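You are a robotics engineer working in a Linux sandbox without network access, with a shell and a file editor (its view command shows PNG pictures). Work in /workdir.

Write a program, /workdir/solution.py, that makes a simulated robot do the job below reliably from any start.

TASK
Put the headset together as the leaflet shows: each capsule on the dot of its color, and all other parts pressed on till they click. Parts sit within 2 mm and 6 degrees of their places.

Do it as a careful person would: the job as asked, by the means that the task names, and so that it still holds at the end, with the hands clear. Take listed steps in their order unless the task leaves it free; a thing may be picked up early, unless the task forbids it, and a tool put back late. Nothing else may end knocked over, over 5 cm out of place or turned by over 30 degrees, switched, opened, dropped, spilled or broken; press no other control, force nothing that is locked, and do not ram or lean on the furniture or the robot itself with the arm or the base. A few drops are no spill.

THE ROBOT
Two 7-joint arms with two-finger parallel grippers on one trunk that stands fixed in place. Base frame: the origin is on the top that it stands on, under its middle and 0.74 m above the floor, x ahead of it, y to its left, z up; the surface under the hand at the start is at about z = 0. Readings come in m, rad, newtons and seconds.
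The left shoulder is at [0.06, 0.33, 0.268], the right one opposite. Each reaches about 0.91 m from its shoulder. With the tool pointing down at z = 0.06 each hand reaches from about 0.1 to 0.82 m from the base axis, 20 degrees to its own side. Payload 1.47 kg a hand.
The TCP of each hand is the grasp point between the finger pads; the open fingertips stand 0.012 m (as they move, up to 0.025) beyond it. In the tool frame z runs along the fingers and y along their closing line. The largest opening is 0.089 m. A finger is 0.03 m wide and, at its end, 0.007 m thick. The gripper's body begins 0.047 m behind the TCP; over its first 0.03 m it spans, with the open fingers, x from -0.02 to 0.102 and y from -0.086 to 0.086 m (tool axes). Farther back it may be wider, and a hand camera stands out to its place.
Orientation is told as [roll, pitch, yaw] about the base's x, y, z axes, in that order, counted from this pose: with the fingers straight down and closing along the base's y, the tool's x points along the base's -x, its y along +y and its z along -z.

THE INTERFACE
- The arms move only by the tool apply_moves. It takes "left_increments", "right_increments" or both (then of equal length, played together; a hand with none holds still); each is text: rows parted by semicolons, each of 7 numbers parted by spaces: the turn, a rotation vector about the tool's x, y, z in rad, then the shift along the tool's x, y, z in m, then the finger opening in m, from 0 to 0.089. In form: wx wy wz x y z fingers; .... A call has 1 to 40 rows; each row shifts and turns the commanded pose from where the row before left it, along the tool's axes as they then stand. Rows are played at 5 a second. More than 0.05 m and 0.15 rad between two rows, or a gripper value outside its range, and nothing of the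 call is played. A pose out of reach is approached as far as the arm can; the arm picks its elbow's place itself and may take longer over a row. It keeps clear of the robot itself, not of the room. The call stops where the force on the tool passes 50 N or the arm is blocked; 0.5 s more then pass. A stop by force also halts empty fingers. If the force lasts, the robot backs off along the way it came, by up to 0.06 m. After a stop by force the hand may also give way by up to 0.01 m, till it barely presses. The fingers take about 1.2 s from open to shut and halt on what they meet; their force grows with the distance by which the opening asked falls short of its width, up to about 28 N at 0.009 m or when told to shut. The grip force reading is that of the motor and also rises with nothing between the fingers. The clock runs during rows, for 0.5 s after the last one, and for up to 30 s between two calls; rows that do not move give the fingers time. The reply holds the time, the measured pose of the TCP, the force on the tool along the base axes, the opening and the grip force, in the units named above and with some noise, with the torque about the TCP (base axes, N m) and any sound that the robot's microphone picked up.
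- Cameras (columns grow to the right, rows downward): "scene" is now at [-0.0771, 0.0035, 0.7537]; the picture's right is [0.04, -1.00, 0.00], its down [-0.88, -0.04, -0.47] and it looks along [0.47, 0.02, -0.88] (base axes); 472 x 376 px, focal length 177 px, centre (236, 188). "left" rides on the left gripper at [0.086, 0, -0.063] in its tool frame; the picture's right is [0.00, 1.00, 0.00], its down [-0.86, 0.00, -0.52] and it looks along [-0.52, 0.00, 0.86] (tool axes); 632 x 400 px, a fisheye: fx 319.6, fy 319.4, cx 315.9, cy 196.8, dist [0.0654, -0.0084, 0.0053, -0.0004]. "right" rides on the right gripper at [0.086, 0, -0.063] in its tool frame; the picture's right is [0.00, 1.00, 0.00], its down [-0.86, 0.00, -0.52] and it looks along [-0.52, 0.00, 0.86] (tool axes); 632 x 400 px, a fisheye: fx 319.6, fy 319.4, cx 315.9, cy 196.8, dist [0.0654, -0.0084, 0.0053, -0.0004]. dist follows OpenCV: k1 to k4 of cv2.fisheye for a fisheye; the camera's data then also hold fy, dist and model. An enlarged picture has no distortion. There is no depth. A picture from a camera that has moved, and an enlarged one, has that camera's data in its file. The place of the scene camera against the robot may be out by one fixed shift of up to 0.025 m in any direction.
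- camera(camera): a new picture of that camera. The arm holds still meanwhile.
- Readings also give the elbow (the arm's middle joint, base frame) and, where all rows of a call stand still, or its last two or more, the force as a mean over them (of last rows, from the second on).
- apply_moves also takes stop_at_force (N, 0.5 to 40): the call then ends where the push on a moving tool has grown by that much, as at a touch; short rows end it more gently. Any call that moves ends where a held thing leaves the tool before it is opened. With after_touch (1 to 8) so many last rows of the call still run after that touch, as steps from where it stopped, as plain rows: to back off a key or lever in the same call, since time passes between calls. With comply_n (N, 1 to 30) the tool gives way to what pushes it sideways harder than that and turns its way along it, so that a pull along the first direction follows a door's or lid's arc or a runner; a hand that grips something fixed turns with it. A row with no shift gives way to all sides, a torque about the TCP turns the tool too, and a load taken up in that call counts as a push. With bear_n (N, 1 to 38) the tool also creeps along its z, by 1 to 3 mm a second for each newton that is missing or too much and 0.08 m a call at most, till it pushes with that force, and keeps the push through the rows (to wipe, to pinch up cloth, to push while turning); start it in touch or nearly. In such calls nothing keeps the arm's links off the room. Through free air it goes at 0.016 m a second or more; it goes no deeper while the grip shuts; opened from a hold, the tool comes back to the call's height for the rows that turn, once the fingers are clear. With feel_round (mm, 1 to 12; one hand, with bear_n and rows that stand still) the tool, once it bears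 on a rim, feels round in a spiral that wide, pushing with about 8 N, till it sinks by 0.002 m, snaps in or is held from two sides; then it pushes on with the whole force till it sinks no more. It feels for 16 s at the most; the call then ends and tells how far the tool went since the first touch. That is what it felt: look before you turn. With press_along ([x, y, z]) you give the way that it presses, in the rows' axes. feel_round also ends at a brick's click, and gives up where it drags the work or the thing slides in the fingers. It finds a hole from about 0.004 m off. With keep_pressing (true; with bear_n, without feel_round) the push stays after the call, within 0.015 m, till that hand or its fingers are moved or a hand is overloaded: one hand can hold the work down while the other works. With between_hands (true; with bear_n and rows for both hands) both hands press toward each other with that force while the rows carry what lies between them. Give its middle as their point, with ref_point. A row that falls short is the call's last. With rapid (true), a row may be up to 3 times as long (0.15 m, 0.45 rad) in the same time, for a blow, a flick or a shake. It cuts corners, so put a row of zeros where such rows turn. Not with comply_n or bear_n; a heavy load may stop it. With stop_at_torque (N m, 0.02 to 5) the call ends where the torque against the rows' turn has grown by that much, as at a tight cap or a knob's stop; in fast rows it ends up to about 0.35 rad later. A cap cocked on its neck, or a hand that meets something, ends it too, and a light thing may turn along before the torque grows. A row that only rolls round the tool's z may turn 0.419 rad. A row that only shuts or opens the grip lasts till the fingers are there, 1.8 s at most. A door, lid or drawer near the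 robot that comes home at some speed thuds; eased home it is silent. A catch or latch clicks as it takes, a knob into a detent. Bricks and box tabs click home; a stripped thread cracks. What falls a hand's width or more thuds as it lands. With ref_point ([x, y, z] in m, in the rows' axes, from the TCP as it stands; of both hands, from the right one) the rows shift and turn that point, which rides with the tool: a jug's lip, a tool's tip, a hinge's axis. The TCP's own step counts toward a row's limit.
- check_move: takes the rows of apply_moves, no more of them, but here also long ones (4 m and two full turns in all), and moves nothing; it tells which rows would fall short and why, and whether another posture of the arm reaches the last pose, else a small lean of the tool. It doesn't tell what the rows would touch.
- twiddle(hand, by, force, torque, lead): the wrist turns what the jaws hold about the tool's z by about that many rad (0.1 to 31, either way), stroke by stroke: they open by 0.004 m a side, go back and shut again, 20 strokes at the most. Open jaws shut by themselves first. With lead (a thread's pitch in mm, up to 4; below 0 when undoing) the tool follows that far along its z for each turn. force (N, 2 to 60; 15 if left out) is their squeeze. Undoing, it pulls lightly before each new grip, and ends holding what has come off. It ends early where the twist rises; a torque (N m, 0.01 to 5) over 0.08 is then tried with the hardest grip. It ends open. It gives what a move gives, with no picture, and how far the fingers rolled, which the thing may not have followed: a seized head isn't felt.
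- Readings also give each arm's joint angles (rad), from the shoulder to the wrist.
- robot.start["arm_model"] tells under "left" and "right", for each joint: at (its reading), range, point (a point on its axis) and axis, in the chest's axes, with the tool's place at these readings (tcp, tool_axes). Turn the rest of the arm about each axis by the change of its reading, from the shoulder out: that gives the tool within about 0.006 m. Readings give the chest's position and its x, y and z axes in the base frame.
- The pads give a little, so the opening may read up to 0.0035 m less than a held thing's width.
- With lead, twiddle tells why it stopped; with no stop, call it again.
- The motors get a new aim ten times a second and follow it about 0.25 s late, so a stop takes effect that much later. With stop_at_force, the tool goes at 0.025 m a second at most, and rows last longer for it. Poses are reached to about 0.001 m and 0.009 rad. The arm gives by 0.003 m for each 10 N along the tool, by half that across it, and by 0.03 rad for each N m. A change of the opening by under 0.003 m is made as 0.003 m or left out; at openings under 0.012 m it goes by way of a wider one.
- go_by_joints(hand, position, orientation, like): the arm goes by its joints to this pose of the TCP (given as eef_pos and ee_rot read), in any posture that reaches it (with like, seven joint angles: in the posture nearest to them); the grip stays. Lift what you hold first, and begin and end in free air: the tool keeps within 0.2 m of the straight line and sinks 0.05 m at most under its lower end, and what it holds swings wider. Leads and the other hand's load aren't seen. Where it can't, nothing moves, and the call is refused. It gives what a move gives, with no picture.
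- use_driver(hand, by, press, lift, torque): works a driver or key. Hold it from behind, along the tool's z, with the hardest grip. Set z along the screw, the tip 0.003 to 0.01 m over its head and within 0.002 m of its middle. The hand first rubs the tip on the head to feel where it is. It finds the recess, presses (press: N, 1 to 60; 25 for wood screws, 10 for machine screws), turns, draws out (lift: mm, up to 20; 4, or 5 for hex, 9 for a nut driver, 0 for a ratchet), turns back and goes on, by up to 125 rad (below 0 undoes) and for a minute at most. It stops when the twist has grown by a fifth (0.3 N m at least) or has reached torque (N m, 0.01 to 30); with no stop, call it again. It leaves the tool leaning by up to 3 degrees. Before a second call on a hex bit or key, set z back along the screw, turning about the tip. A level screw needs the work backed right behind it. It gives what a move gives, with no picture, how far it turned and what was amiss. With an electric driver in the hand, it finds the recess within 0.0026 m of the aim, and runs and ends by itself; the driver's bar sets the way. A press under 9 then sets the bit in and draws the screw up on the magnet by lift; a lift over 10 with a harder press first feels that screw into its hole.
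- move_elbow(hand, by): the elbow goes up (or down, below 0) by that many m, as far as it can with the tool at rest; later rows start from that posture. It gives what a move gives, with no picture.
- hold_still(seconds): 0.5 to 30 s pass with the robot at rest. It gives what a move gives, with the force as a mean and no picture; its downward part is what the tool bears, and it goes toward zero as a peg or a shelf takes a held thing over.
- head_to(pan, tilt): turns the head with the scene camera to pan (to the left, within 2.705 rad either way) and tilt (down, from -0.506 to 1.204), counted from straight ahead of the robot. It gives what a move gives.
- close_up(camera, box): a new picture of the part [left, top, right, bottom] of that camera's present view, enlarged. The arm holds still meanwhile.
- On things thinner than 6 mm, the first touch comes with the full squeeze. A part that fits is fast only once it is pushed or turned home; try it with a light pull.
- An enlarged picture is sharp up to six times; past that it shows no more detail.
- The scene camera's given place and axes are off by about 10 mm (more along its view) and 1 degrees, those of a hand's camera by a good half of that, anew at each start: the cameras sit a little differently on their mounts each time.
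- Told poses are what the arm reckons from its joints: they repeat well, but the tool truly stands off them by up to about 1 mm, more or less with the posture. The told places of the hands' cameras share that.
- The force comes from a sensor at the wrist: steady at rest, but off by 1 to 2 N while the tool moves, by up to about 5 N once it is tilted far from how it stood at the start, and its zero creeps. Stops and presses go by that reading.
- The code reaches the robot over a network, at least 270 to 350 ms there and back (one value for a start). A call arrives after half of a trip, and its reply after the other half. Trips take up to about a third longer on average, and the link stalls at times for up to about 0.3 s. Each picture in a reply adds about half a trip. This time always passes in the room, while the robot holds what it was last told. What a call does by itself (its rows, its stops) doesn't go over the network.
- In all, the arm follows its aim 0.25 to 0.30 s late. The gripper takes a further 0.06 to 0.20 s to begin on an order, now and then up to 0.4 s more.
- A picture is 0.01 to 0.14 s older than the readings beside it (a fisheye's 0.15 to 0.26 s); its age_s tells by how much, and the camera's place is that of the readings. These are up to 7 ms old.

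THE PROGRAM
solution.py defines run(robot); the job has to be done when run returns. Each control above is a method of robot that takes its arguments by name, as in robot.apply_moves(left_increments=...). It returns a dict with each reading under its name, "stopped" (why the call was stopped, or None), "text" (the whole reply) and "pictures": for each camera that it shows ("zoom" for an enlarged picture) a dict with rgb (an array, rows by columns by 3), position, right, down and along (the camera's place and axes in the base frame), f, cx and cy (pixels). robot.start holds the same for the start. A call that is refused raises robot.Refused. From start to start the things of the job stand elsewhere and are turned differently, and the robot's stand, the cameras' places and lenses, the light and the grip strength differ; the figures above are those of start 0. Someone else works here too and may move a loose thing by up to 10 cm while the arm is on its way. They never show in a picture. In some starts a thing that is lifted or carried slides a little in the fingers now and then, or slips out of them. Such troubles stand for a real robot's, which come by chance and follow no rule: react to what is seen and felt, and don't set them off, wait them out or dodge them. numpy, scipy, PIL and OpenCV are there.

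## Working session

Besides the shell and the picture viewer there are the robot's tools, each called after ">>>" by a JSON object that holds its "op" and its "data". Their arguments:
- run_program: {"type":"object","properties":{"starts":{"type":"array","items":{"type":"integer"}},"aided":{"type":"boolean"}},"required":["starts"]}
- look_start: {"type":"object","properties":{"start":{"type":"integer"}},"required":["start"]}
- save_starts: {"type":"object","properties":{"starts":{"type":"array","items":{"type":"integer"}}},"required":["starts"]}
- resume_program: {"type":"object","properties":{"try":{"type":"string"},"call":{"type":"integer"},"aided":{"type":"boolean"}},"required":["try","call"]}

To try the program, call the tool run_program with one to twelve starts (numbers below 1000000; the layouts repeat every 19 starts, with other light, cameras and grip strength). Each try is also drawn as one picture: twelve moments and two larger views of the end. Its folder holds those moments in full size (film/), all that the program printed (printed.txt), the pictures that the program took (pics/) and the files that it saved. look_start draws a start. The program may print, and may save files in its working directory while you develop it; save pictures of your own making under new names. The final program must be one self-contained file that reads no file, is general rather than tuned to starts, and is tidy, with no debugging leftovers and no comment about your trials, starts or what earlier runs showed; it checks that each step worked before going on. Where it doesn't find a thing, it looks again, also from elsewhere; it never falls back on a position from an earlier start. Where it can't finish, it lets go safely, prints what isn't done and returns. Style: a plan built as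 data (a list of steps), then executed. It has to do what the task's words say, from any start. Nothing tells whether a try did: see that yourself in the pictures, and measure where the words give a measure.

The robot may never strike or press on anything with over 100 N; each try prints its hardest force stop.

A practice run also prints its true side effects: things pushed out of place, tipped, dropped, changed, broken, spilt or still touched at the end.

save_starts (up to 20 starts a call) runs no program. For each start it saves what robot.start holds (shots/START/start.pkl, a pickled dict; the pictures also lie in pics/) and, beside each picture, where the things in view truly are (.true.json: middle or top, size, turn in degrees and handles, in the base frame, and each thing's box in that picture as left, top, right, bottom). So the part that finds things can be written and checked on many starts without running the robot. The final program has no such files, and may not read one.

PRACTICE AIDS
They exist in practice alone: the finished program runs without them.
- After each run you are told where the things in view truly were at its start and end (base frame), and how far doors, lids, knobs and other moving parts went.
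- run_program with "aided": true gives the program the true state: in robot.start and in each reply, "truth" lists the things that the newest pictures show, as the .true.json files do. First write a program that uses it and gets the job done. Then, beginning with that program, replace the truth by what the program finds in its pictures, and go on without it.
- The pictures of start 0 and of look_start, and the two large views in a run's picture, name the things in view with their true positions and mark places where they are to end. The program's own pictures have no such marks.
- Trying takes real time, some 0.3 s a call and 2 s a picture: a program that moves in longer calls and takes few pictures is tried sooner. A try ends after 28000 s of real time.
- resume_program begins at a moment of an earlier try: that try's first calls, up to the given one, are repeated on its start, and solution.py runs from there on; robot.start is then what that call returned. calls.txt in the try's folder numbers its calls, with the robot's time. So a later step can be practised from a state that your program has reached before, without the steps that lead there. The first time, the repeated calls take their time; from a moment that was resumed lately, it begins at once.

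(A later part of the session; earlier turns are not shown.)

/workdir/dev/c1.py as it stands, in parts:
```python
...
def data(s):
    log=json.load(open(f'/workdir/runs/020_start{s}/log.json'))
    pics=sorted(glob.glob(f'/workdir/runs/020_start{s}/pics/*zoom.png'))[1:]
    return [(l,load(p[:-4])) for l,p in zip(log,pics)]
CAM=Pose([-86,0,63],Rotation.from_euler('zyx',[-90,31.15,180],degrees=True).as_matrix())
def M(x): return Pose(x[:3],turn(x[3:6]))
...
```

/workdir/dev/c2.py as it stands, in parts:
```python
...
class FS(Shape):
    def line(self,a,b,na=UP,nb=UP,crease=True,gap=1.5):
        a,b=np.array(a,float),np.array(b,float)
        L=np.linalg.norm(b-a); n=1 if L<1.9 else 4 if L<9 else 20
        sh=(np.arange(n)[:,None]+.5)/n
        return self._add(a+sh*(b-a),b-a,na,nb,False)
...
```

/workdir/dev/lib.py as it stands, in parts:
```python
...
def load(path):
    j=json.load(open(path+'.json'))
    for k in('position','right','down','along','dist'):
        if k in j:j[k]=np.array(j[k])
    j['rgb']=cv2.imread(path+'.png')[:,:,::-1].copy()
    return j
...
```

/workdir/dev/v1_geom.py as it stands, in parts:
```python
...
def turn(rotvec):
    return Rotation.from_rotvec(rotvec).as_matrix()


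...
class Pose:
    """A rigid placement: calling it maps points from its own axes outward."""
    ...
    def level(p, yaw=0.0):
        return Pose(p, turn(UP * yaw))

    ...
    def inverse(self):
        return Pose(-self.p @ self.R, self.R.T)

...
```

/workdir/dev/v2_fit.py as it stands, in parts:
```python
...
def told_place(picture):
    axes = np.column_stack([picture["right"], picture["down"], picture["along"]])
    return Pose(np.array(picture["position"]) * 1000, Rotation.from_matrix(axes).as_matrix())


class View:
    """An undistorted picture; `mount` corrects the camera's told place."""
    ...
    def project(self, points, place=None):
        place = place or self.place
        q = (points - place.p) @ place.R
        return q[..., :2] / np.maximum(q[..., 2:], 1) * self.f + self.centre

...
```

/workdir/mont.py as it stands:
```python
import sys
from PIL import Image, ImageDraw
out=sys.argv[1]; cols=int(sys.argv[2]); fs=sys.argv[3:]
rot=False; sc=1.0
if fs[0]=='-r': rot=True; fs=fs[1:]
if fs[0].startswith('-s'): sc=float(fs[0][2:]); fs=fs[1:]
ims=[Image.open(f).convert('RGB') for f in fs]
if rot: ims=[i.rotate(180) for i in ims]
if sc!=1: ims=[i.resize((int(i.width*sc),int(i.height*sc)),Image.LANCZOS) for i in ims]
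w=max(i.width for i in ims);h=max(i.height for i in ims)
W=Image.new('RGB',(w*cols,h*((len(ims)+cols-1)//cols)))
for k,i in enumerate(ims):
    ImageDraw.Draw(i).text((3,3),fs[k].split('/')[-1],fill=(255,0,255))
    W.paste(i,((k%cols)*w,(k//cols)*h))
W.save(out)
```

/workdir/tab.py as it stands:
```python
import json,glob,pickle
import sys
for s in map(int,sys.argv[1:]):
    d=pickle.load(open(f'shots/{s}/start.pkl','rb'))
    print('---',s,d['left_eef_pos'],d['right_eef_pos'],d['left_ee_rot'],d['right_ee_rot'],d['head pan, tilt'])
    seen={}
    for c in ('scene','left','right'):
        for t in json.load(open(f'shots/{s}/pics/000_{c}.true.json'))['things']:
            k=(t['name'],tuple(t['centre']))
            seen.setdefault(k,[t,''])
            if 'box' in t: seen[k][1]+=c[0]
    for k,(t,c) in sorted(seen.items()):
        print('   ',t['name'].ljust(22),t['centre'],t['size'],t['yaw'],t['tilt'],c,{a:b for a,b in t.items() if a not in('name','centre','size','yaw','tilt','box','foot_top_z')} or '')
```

View /tmp/a.png

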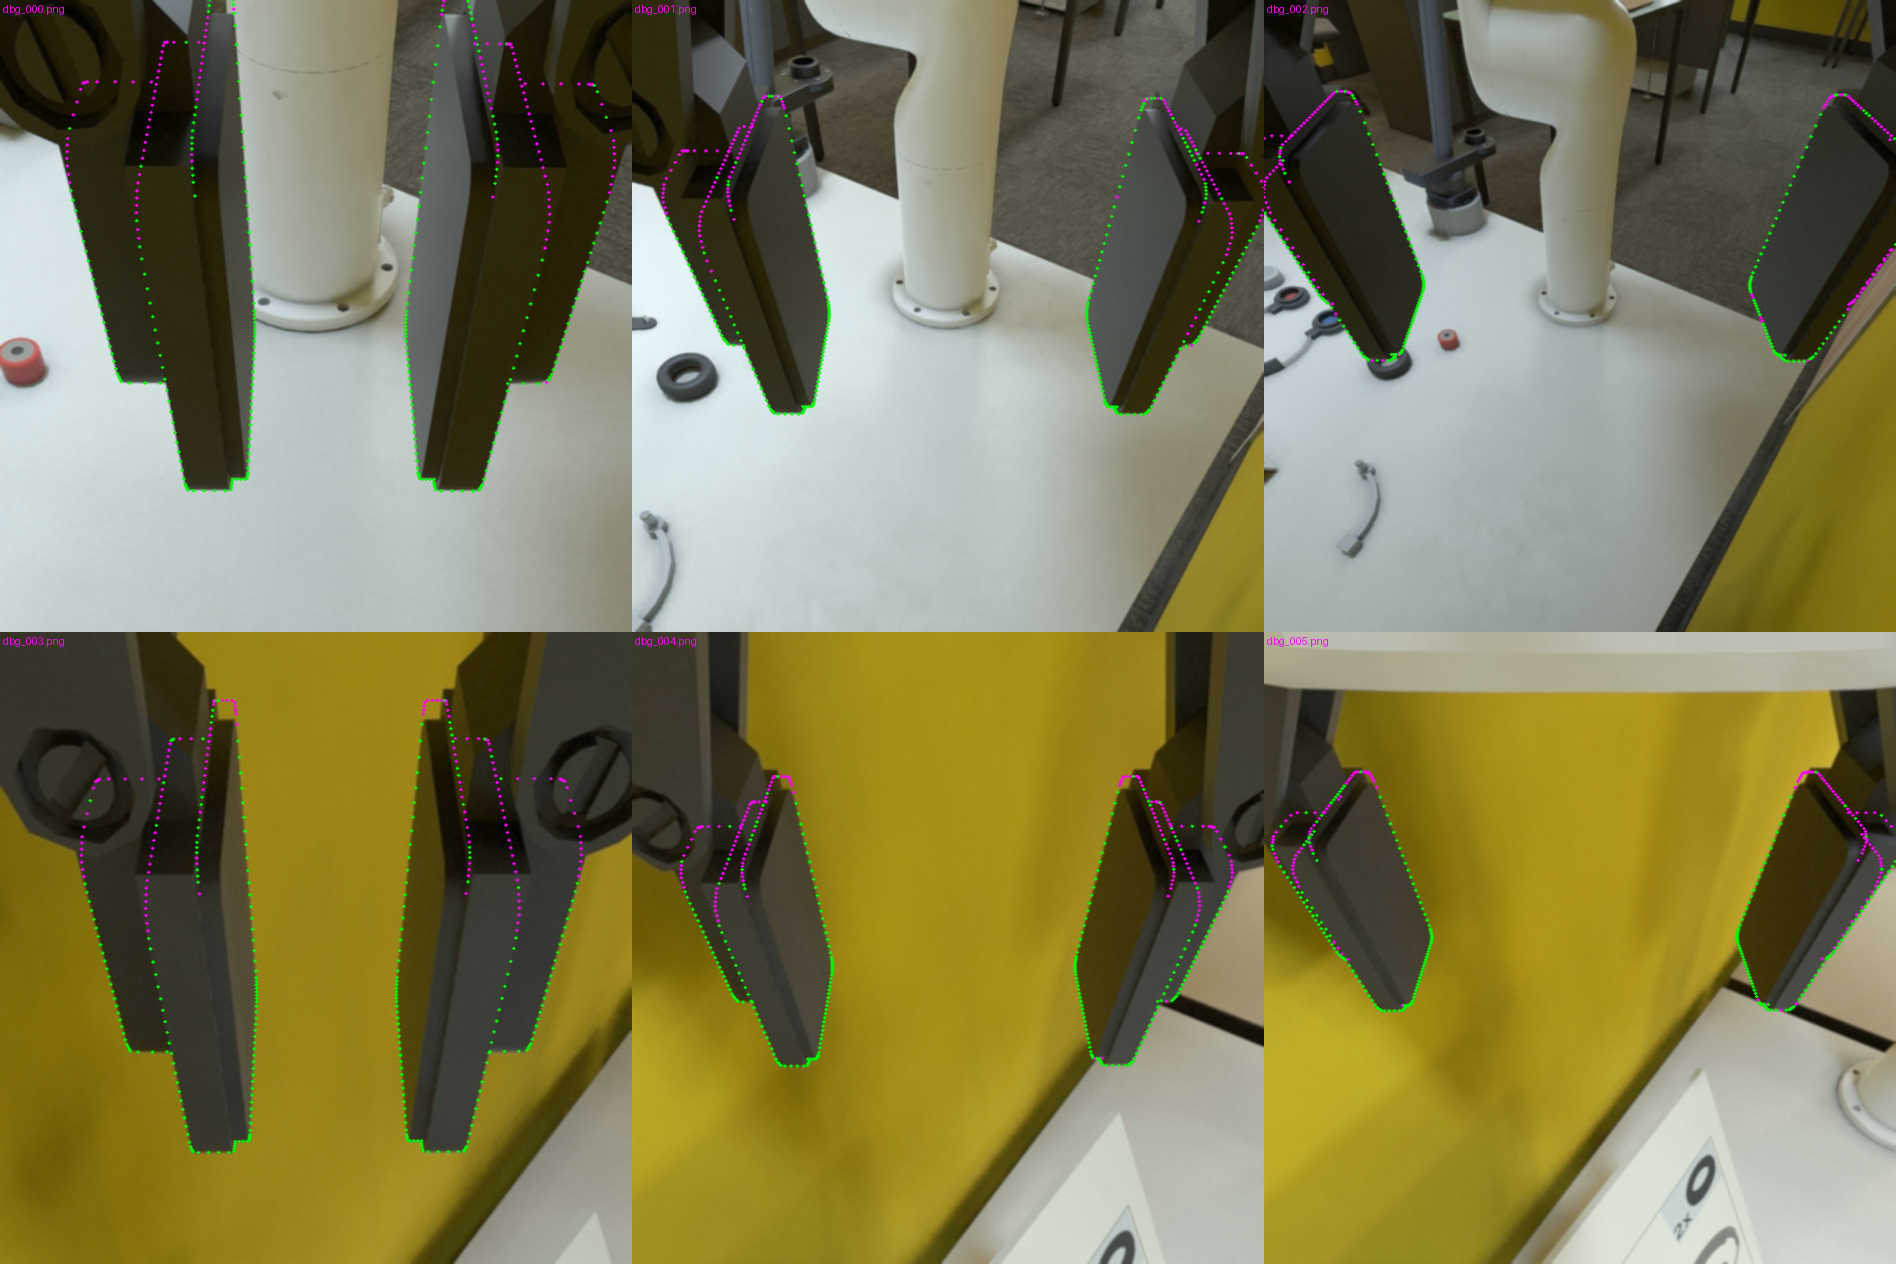

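```bash
cd /workdir/dev
python3 - <<'E'
from c1 import *
for s in (0,115,116,117):
    D=data(s)
    for side in('left','right'):
        B=[]
        for l,p in D:
            if l[1]==side:
                H=Pose(l[3],Rotation.from_euler('xyz',l[4]).as_matrix()); T=told_place(p)*CAM.inverse()
                B.append(np.r_[T.p-H.p,1000*Rotation.from_matrix(T.R@H.R.T).as_rotvec()])
        print(s,side,np.mean(B,0),np.std(B,0))
E
cd ..; python3 mont.py /tmp/a.png 3 shots/1/pics/000_left.png shots/1/pics/000_right.png shots/1/pics/000_scene.png shots/12/pics/000_left.png shots/12/pics/000_right.png shots/12/pics/000_scene.png shots/9/pics/000_left.png shots/9/pics/000_right.png shots/9/pics/000_scene.png runs/020_start0/pics/010_zoom.png runs/020_start115/pics/010_zoom.png runs/020_start116/pics/010_zoom.png; for s in $(seq 0 18); do python3 tab.py $s | grep -E "leaflet|---" | cut -c1-100 | tr '\n' ' ' | sed 's/\[0.42, 0.193, 0.265\]//; s/headset leaflet *//; s/\[-*0.0[0-9]*, -*0.0[0-9]*, -*0.00*[0-9]*\]//g'; echo; done
```

```text
0 left [ 0.95 -0.34 -0.12 -0.11  0.24  0.5 ] [0.15 0.14 0.12 0.51 0.51 0.46]
0 right [-0.32  0.3   1.3   0.32  0.49  0.43] [0.15 0.19 0.14 0.56 0.43 0.2 ]
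115 left [ 0.3   0.83 -0.89 -0.88  0.14  0.82] [0.8  1.02 0.33 0.49 0.56 0.37]
115 right [ 0.33 -0.36  1.31 -1.2   0.26  0.83] [0.11 0.23 0.16 0.4  0.69 0.72]
116 left [-0.12  0.96 -0.07 -0.15  1.2  -1.06] [0.15 0.24 0.13 0.63 0.76 0.61]
116 right [-0.12 -0.45  1.35 -0.39  1.85 -0.43] [0.16 0.21 0.17 0.61 0.32 0.29]
117 left [ 0.37 -0.62 -0.2   1.08 -1.37  0.16] [0.19 0.12 0.3  0.72 0.82 0.61]
117 right [ 0.21  0.48  1.    1.63 -1.47  0.  ] [0.29 0.11 0.15 0.85 0.59 0.58]
--- 0 [0.4206, 0.1936, 0.2661] [0.435, -0.1578, 0.2509]   [0.042, 1.08     [0.622, 0.022, 0.133]  -90.0 0 slr  
--- 1 [0.3968, 0.5334, 0.3258] [0.3876, 0.0575, 0.2979]   [0.     [0.513, -0.059, 0.133]  -138.0 0 slr  
--- 2 [0.4483, 0.2987, 0.2773] [0.4565, -0.0775, 0.275]   [0.003     [0.59, 0.072, 0.133]  -86.0 0 slr  
--- 3 [0.4578, 0.0675, 0.2563] [0.4132, -0.2627, 0.3438]   [-0     [0.651, 0.045, 0.133]  -94.0 0 slr  
--- 4 [0.3743, 0.1124, 0.3195] [0.3958, -0.2397, 0.3194]   [     [0.552, 0.015, 0.133]  -89.0 0 slr  
--- 5 [0.462, -0.0191, 0.2415] [0.4378, -0.4703, 0.3375]   [-     [0.644, -0.024, 0.133]  -94.0 0 slr  
--- 6 [0.4256, 0.1835, 0.2832] [0.3813, -0.0898, 0.3089]   [0.089, 1.0     [0.653, 0.059, 0.133]  -88.0 0 slr  
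--- 7 [0.4343, 0.161, 0.2873] [0.4324, -0.2384, 0.2467]   [0.058, 1     [0.664, -0.013, 0.133]  -90.0 0 slr  
--- 8 [0.4533, 0.2149, 0.2813] [0.3744, -0.116, 0.3025]   [0.147,     [0.541, 0.017, 0.133]  -94.0 0 slr  
--- 9 [0.4625, -0.0149, 0.2623] [0.3865, -0.4642, 0.2959]   [-0.211,     [0.536, -0.111, 0.133]  -87.0 0 slr  
--- 10 [0.4449, 0.1267, 0.2472] [0.3918, -0.2466, 0.319]  [0.0, -0.002, -0.002     [0.543, -0.036, 0.133]  -87.0 0 slr  
--- 11 [0.2822, 0.6633, 0.2584] [0.3901, -0.0348, 0.3274]   [0.194, 1.     [0.639, 0.153, 0.133]  -92.0 0 slr  
--- 12 [0.2925, 0.4394, 0.2637] [0.4627, 0.0091, 0.2996]       [0.5, -0.071, 0.133]  -125.0 0 slr  
--- 13 [0.4445, 0.1296, 0.2813] [0.4222, -0.1918, 0.265]   [-0.     [0.64, -0.185, 0.133]  -89.0 0 slr  
--- 14 [0.3494, 0.1755, 0.3369] [0.4294, -0.1732, 0.2532]   [0.1     [0.637, 0.052, 0.133]  -97.0 0 slr  
--- 15 [0.3384, 0.1964, 0.3465] [0.4536, -0.0911, 0.2807]   [0.208,     [0.65, 0.124, 0.133]  -87.0 0 slr  
--- 16 [0.368, 0.134, 0.3185] [0.4213, -0.1919, 0.2904]   [0.044     [0.652, 0.031, 0.133]  -91.0 0 slr  
--- 17 [0.3848, 0.0732, 0.2852] [0.3846, -0.2574, 0.3162]   [0     [0.605, -0.104, 0.133]  -93.0 0 slr  
--- 18 [0.4615, -0.0421, 0.2513] [0.3364, -0.4676, 0.3474]  [0.0, 0.0, -0.002     [0.586, -0.178, 0.133]  -90.0 0 slr  
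```

View /tmp/a.png

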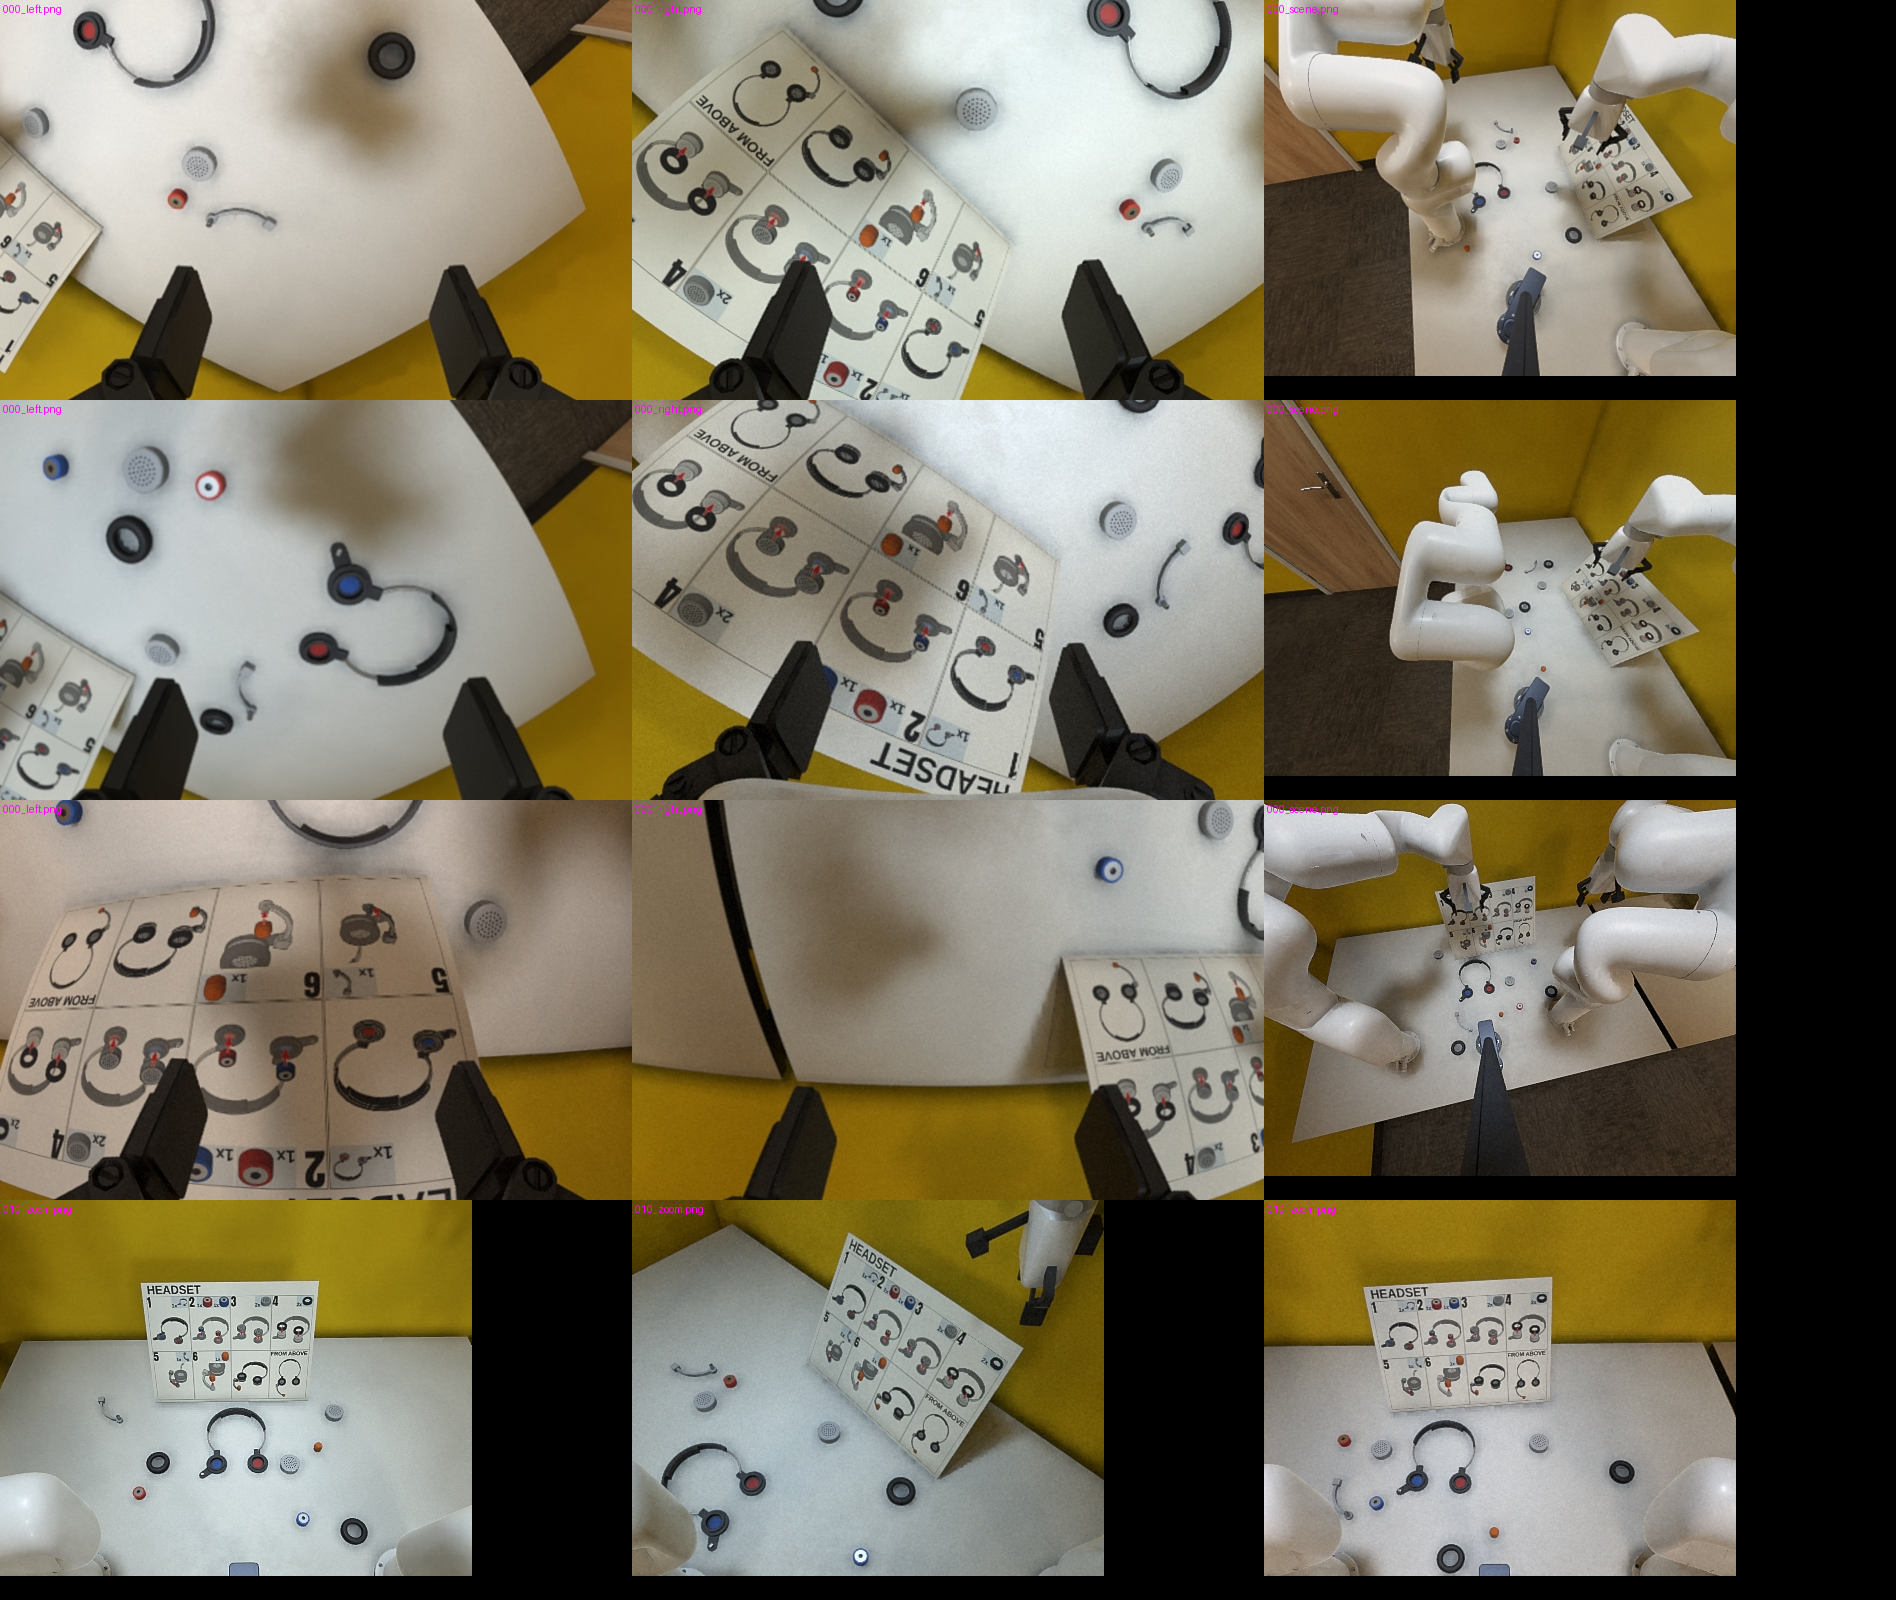

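```bash
cd /workdir/dev
python3 - <<'E'
from c1 import *
def unfish(p,f=230):
    h,w=520,800
    K=np.array([[p['f'],0,p['cx']],[0,p['fy'],p['cy']],[0,0,1]]);N=np.array([[f,0,w/2],[0,f,h/2],[0,0,1.]])
    return dict(p,rgb=cv2.fisheye.undistortImage(p['rgb'],K,np.array(p['dist']),Knew=N,new_size=(w,h)),f=f,cx=w/2,cy=h/2)
T=pickle.load(open('cal_table.pkl','rb'))
ims=[]
for s,side,c,yaw in((115,'right',(513,-59),-138),(0,'right',(622,22),-90),(117,'left',(651,45),-94)):
    v=View(unfish(load(f'/workdir/runs/020_start{s}/pics/000_{side}')),M(T[s,side]))
    P=Pose.level([*c,0],np.radians(yaw))
    for lean in (0.611,):
        B=P*Pose([0,-96.5,0],turn([np.pi/2-lean,0,0]))
        u,w=np.meshgrid(np.arange(-250,250,0.8),np.arange(360,-30,-0.8))
        px=v.project(B(np.dstack([u,w,0*u]))).astype('f4')
        im=cv2.remap(v.image,px,None,cv2.INTER_LINEAR).astype('u1')
        for a in range(-250,251,50): cv2.line(im,(int((a+250)/.8),0),(int((a+250)/.8),8),(255,0,0))
        for a in range(0,351,50): cv2.line(im,(0,int((360-a)/.8)),(8,int((360-a)/.8)),(255,0,0))
        ims.append(im)
for s,c,yaw in((115,(513,-59),-138),(0,(622,22),-90),(117,(651,45),-94)):
    v=View(load(f'/workdir/runs/020_start{s}/pics/010_zoom'))
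    B=Pose.level([*c,0],np.radians(yaw))*Pose([0,-96.5,0],turn([np.pi/2-0.611,0,0]))
    px=v.project(B(np.dstack([u,w,0*u]))).astype('f4')
    ims.append(cv2.remap(v.image,px,None,cv2.INTER_LINEAR).astype('u1'))
cv2.imwrite('/tmp/a.png',np.vstack([np.hstack(ims[:3]),np.hstack(ims[3:])])[:,:,::-1])
E
```

```text
(no output)
```

View /tmp/a.png

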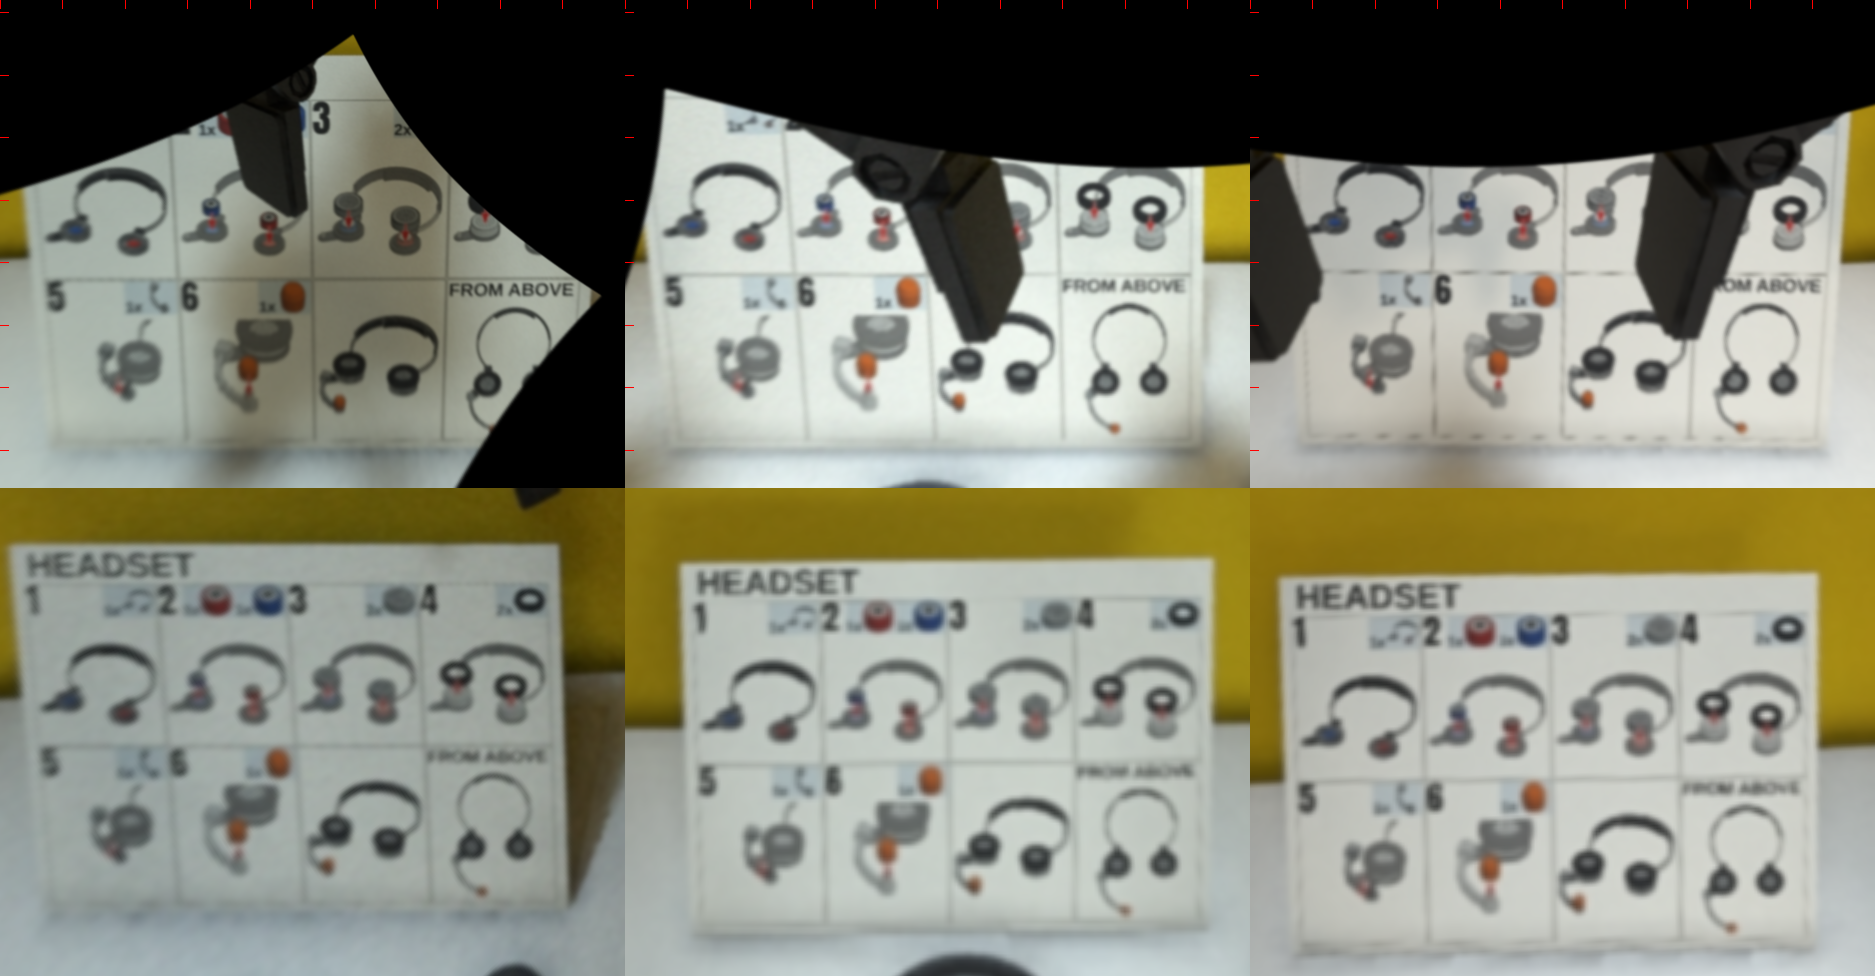

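```bash
cd /workdir/dev; python3 - <<'E'
from c1 import *
def unfish(p,f=230):
    h,w=520,800
    K=np.array([[p['f'],0,p['cx']],[0,p['fy'],p['cy']],[0,0,1]]);N=np.array([[f,0,w/2],[0,f,h/2],[0,0,1.]])
    return dict(p,rgb=cv2.fisheye.undistortImage(p['rgb'],K,np.array(p['dist']),Knew=N,new_size=(w,h)),f=f,cx=w/2,cy=h/2)
T=pickle.load(open('cal_table.pkl','rb'))
ims=[]
for s,side,c,yaw in((115,'right',(513,-59),-138),(0,'right',(622,22),-90),(117,'left',(651,45),-94)):
    v=View(unfish(load(f'/workdir/runs/020_start{s}/pics/000_{side}')),M(T[s,side]))
    P=Pose.level([*c,0],np.radians(yaw))
    B=P*Pose([0,-96.5,1],turn([np.pi/2-0.47,0,0]))
    u,w=np.meshgrid(np.arange(-250,250,0.8),np.arange(360,-30,-0.8))
    px=v.project(B(np.dstack([u,w,0*u]))).astype('f4')
    im=cv2.remap(v.image,px,None,cv2.INTER_LINEAR).astype('u1')
    for a in (-210,-202,-101,0,101,202,210):
        for b in (0,8,137,266,297): cv2.circle(im,(int((a+250)/.8),int((360-b)/.8)),2,(255,0,0),-1)
    ims.append(im)
cv2.imwrite('/tmp/a.png',np.hstack(ims[:3])[:,:,::-1])
E
```

```text
(no output)
```

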